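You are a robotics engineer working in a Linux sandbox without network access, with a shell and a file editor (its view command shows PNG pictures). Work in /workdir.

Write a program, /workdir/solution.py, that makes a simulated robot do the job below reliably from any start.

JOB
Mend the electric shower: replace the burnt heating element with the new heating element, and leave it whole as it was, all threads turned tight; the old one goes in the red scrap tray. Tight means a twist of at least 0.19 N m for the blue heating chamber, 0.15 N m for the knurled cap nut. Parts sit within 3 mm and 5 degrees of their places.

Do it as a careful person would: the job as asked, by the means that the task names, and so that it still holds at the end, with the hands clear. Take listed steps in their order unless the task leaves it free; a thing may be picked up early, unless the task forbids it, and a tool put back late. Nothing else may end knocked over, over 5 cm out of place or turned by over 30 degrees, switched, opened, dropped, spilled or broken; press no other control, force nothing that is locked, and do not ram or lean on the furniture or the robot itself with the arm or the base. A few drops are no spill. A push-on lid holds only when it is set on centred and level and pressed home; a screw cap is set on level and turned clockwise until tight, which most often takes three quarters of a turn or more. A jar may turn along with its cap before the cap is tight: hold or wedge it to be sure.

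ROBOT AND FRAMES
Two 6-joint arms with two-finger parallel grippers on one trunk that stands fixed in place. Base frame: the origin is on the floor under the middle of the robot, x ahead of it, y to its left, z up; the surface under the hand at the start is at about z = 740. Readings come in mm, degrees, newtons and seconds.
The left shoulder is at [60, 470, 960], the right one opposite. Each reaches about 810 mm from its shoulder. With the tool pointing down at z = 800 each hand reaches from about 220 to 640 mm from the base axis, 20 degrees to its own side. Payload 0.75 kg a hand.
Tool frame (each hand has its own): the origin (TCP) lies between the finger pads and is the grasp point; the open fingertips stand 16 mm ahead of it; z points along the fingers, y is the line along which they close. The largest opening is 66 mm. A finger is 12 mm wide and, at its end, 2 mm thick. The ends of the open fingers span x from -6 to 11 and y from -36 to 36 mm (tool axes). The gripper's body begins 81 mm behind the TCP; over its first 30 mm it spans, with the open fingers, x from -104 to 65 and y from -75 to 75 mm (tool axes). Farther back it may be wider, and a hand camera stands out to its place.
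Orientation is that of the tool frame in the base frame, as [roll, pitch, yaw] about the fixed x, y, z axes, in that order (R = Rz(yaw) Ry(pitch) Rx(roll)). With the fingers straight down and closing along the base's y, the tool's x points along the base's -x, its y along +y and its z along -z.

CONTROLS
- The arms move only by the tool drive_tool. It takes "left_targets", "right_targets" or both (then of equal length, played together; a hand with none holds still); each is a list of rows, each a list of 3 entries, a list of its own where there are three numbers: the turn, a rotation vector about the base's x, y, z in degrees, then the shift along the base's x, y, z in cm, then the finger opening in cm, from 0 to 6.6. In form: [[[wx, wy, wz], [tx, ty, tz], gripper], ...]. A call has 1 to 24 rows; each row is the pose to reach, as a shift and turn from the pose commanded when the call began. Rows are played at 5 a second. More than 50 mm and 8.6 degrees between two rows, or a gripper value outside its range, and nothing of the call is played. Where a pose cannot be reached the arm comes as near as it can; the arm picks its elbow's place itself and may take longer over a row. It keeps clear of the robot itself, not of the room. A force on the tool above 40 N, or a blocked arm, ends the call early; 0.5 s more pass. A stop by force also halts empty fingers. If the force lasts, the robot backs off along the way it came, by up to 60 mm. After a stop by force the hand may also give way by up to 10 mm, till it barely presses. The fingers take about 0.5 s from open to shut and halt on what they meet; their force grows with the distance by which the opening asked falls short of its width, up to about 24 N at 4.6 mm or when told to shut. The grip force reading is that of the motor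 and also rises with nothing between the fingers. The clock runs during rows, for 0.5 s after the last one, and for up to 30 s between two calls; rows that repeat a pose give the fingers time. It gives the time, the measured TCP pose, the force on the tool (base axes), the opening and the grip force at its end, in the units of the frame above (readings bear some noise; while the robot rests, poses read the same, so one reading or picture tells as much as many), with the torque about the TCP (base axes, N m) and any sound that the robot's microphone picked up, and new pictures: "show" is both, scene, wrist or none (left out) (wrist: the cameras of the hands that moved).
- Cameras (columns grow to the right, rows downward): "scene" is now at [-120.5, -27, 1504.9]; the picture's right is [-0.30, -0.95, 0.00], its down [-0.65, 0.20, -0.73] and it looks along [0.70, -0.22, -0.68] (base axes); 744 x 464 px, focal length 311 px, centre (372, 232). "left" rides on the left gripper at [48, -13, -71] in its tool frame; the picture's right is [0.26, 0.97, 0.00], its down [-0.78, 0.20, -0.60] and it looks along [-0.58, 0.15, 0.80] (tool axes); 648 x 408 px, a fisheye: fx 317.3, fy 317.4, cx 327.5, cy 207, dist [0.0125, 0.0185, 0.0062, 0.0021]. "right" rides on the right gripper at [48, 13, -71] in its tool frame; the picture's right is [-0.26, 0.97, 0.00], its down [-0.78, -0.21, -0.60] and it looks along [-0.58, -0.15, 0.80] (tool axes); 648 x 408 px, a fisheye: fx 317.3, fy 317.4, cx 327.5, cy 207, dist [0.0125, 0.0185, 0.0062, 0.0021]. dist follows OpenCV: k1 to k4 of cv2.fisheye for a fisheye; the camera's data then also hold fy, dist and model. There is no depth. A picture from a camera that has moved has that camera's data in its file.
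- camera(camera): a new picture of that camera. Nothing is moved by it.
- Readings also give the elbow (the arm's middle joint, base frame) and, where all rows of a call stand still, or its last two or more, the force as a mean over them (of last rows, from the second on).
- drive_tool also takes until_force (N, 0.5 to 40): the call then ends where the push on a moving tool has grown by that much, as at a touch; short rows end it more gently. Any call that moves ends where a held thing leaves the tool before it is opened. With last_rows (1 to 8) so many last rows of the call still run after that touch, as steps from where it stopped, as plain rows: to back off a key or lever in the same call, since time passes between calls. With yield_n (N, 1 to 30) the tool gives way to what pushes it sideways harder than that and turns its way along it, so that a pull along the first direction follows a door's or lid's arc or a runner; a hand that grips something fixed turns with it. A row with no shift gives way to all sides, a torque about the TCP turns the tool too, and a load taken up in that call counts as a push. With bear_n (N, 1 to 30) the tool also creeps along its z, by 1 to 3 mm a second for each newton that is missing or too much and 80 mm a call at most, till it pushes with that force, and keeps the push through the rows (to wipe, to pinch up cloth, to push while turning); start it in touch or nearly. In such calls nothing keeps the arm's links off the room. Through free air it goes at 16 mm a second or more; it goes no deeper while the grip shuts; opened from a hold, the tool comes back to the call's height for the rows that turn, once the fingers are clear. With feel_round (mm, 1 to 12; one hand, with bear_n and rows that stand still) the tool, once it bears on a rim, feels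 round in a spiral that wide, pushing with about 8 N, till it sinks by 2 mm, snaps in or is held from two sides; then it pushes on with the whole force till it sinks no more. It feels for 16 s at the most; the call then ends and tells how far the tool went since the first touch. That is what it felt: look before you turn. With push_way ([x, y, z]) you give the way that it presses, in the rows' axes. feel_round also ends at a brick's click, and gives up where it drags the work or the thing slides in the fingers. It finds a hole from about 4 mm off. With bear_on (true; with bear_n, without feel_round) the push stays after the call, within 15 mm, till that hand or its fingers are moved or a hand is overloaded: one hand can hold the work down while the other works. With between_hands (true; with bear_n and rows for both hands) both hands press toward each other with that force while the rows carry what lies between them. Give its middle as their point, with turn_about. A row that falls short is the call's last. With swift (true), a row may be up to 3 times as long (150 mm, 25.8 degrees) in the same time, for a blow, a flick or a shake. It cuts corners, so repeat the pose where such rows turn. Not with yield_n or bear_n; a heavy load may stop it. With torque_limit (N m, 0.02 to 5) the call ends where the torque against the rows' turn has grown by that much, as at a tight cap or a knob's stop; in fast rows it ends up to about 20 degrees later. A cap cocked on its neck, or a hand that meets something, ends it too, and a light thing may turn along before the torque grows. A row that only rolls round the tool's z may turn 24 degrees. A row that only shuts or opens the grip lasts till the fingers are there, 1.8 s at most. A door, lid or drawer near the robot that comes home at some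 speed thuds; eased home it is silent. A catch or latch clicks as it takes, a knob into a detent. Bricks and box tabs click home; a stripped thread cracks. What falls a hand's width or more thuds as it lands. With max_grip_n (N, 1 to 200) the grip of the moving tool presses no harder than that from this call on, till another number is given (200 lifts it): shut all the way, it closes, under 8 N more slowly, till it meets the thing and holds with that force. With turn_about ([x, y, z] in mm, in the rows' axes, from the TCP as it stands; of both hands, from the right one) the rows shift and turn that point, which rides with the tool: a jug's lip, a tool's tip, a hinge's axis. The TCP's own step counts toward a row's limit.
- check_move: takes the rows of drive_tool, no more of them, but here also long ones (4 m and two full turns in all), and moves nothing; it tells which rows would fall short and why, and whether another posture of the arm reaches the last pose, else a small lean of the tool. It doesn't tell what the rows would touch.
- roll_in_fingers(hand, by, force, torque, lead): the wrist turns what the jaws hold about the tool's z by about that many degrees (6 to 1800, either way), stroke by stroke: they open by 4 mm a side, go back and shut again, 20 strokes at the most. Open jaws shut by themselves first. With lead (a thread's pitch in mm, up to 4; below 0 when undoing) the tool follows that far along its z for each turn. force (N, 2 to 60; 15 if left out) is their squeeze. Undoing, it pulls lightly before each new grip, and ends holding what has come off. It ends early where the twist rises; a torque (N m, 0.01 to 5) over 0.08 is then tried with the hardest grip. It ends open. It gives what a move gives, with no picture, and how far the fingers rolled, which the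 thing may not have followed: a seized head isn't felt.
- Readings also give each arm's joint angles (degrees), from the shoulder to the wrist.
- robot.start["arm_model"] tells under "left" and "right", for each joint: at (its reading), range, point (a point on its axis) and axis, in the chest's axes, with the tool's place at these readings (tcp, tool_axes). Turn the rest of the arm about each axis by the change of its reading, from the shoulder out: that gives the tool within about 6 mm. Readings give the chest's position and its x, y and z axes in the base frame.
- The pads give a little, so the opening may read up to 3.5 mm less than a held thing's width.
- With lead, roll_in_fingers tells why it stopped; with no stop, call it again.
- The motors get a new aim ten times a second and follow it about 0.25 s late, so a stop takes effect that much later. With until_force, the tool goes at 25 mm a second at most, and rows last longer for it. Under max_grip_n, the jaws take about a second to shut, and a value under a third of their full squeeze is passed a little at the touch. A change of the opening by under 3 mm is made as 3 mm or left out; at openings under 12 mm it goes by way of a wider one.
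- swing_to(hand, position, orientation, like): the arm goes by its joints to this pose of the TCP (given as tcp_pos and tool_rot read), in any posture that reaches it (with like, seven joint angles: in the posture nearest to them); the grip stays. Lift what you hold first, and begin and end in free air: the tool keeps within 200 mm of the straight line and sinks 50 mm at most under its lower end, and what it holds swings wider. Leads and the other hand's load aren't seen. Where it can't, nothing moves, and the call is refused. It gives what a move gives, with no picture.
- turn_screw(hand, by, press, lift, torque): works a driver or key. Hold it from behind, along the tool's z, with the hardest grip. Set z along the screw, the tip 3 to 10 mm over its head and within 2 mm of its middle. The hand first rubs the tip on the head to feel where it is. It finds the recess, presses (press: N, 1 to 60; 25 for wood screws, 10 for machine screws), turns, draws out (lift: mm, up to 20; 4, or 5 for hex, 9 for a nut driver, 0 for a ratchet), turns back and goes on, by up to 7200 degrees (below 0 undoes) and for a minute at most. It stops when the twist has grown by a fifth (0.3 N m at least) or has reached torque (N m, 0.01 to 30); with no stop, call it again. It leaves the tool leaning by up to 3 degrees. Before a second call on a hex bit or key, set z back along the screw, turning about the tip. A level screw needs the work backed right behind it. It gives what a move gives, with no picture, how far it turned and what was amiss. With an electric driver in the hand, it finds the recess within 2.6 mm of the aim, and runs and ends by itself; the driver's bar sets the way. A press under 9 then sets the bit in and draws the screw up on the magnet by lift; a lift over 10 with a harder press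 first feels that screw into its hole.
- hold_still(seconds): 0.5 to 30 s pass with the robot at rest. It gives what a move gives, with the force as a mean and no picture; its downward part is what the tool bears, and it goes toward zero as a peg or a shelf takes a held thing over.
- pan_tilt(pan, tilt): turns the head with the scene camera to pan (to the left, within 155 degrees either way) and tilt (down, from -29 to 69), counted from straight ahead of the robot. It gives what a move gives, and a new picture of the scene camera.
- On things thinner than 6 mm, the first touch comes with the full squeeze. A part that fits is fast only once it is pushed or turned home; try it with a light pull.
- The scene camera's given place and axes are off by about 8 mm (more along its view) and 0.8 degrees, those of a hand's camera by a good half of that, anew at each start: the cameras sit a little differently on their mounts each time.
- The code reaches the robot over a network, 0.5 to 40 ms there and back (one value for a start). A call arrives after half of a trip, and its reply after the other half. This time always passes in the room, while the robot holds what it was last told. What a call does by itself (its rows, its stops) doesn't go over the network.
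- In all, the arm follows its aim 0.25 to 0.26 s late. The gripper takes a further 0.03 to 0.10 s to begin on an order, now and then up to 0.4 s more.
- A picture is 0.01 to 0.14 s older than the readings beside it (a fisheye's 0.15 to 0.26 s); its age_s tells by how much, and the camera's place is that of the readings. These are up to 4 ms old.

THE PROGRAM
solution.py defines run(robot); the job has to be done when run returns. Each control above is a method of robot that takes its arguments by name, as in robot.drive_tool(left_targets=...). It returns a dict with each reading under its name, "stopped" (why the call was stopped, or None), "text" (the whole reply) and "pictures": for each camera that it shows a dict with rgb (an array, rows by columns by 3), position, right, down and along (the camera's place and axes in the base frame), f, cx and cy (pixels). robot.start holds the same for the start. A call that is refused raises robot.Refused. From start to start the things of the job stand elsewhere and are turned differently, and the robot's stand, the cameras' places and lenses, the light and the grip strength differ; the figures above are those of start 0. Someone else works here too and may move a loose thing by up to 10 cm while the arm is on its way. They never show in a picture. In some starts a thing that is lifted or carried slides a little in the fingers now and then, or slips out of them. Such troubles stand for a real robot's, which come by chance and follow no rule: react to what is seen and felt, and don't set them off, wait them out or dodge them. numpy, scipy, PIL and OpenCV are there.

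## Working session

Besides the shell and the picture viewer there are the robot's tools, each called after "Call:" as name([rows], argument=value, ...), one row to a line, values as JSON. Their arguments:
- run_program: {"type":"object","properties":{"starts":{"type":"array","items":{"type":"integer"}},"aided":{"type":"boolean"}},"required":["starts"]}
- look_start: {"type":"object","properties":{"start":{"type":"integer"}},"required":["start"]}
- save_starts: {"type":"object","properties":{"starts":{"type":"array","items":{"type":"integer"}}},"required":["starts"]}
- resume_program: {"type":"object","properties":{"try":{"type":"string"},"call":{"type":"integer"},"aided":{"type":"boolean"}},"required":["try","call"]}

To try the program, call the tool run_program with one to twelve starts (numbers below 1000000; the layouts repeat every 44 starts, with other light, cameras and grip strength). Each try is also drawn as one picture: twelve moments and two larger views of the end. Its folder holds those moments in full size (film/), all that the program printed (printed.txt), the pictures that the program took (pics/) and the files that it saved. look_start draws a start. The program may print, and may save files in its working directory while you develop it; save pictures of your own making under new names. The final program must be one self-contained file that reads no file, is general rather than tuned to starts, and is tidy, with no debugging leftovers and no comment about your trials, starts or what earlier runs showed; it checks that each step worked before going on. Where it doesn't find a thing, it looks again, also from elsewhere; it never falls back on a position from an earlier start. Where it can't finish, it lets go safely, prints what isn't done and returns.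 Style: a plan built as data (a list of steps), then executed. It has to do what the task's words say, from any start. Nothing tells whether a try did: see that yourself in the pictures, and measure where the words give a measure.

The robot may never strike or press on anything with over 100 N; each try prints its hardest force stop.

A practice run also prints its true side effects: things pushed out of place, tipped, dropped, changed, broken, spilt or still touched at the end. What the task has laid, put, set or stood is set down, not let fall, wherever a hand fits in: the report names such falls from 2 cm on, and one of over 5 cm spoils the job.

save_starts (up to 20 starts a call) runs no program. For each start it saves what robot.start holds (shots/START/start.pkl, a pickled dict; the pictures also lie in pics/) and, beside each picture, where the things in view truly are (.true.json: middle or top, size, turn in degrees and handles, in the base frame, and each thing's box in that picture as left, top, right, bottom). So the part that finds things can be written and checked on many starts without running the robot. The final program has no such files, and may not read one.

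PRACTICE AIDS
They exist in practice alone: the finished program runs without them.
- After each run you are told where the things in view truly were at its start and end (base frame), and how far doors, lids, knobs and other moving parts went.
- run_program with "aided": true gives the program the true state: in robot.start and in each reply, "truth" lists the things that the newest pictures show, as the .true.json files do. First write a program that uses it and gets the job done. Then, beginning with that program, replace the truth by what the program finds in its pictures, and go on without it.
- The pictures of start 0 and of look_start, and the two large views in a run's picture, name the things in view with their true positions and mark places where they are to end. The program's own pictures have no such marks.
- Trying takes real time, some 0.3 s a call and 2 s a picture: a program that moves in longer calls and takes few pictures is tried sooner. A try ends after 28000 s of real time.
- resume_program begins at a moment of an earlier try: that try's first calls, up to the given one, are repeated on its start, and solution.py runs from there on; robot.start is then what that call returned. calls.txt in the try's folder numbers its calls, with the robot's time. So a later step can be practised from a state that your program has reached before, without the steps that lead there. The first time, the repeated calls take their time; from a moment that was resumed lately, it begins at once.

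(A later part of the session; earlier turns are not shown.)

View /workdir/ends050.png

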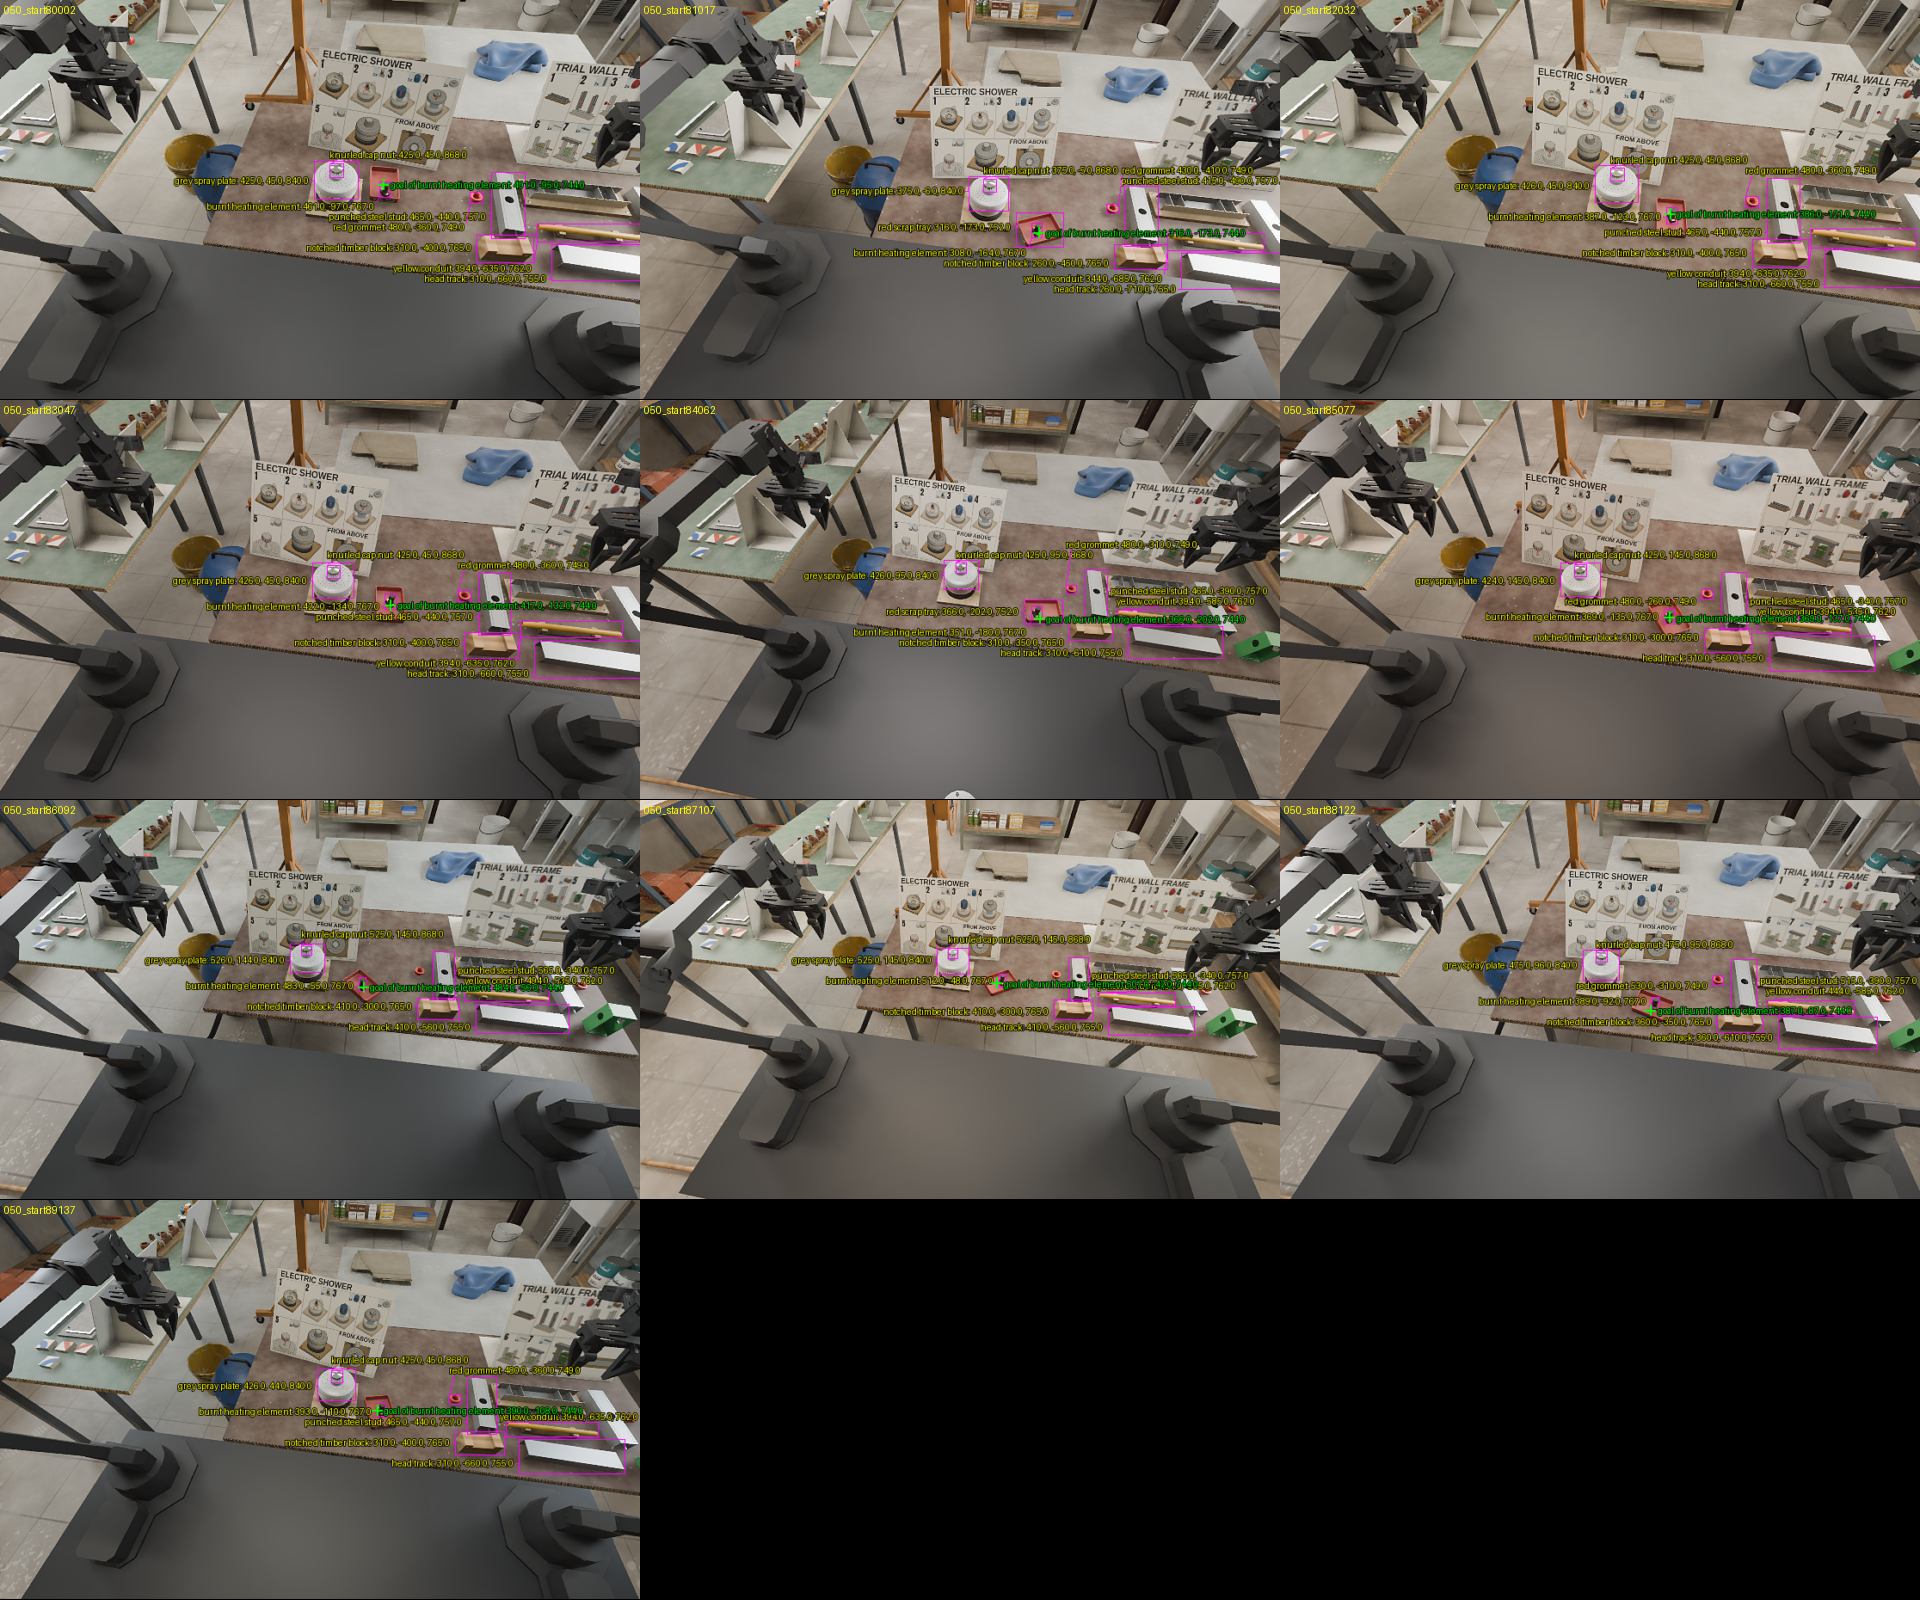

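View /workdir/runs/050_start87107/film.png

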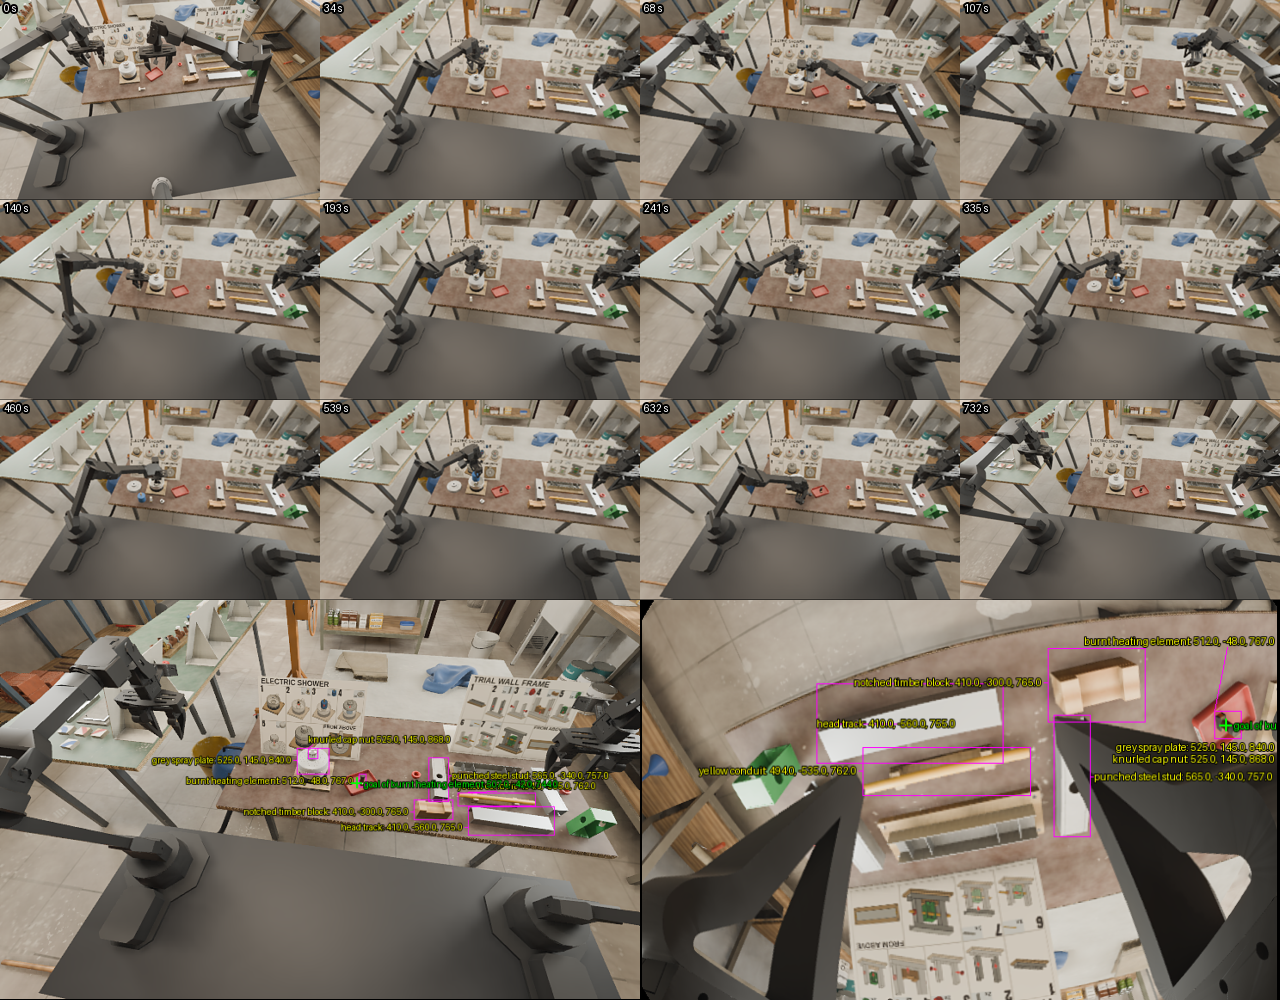

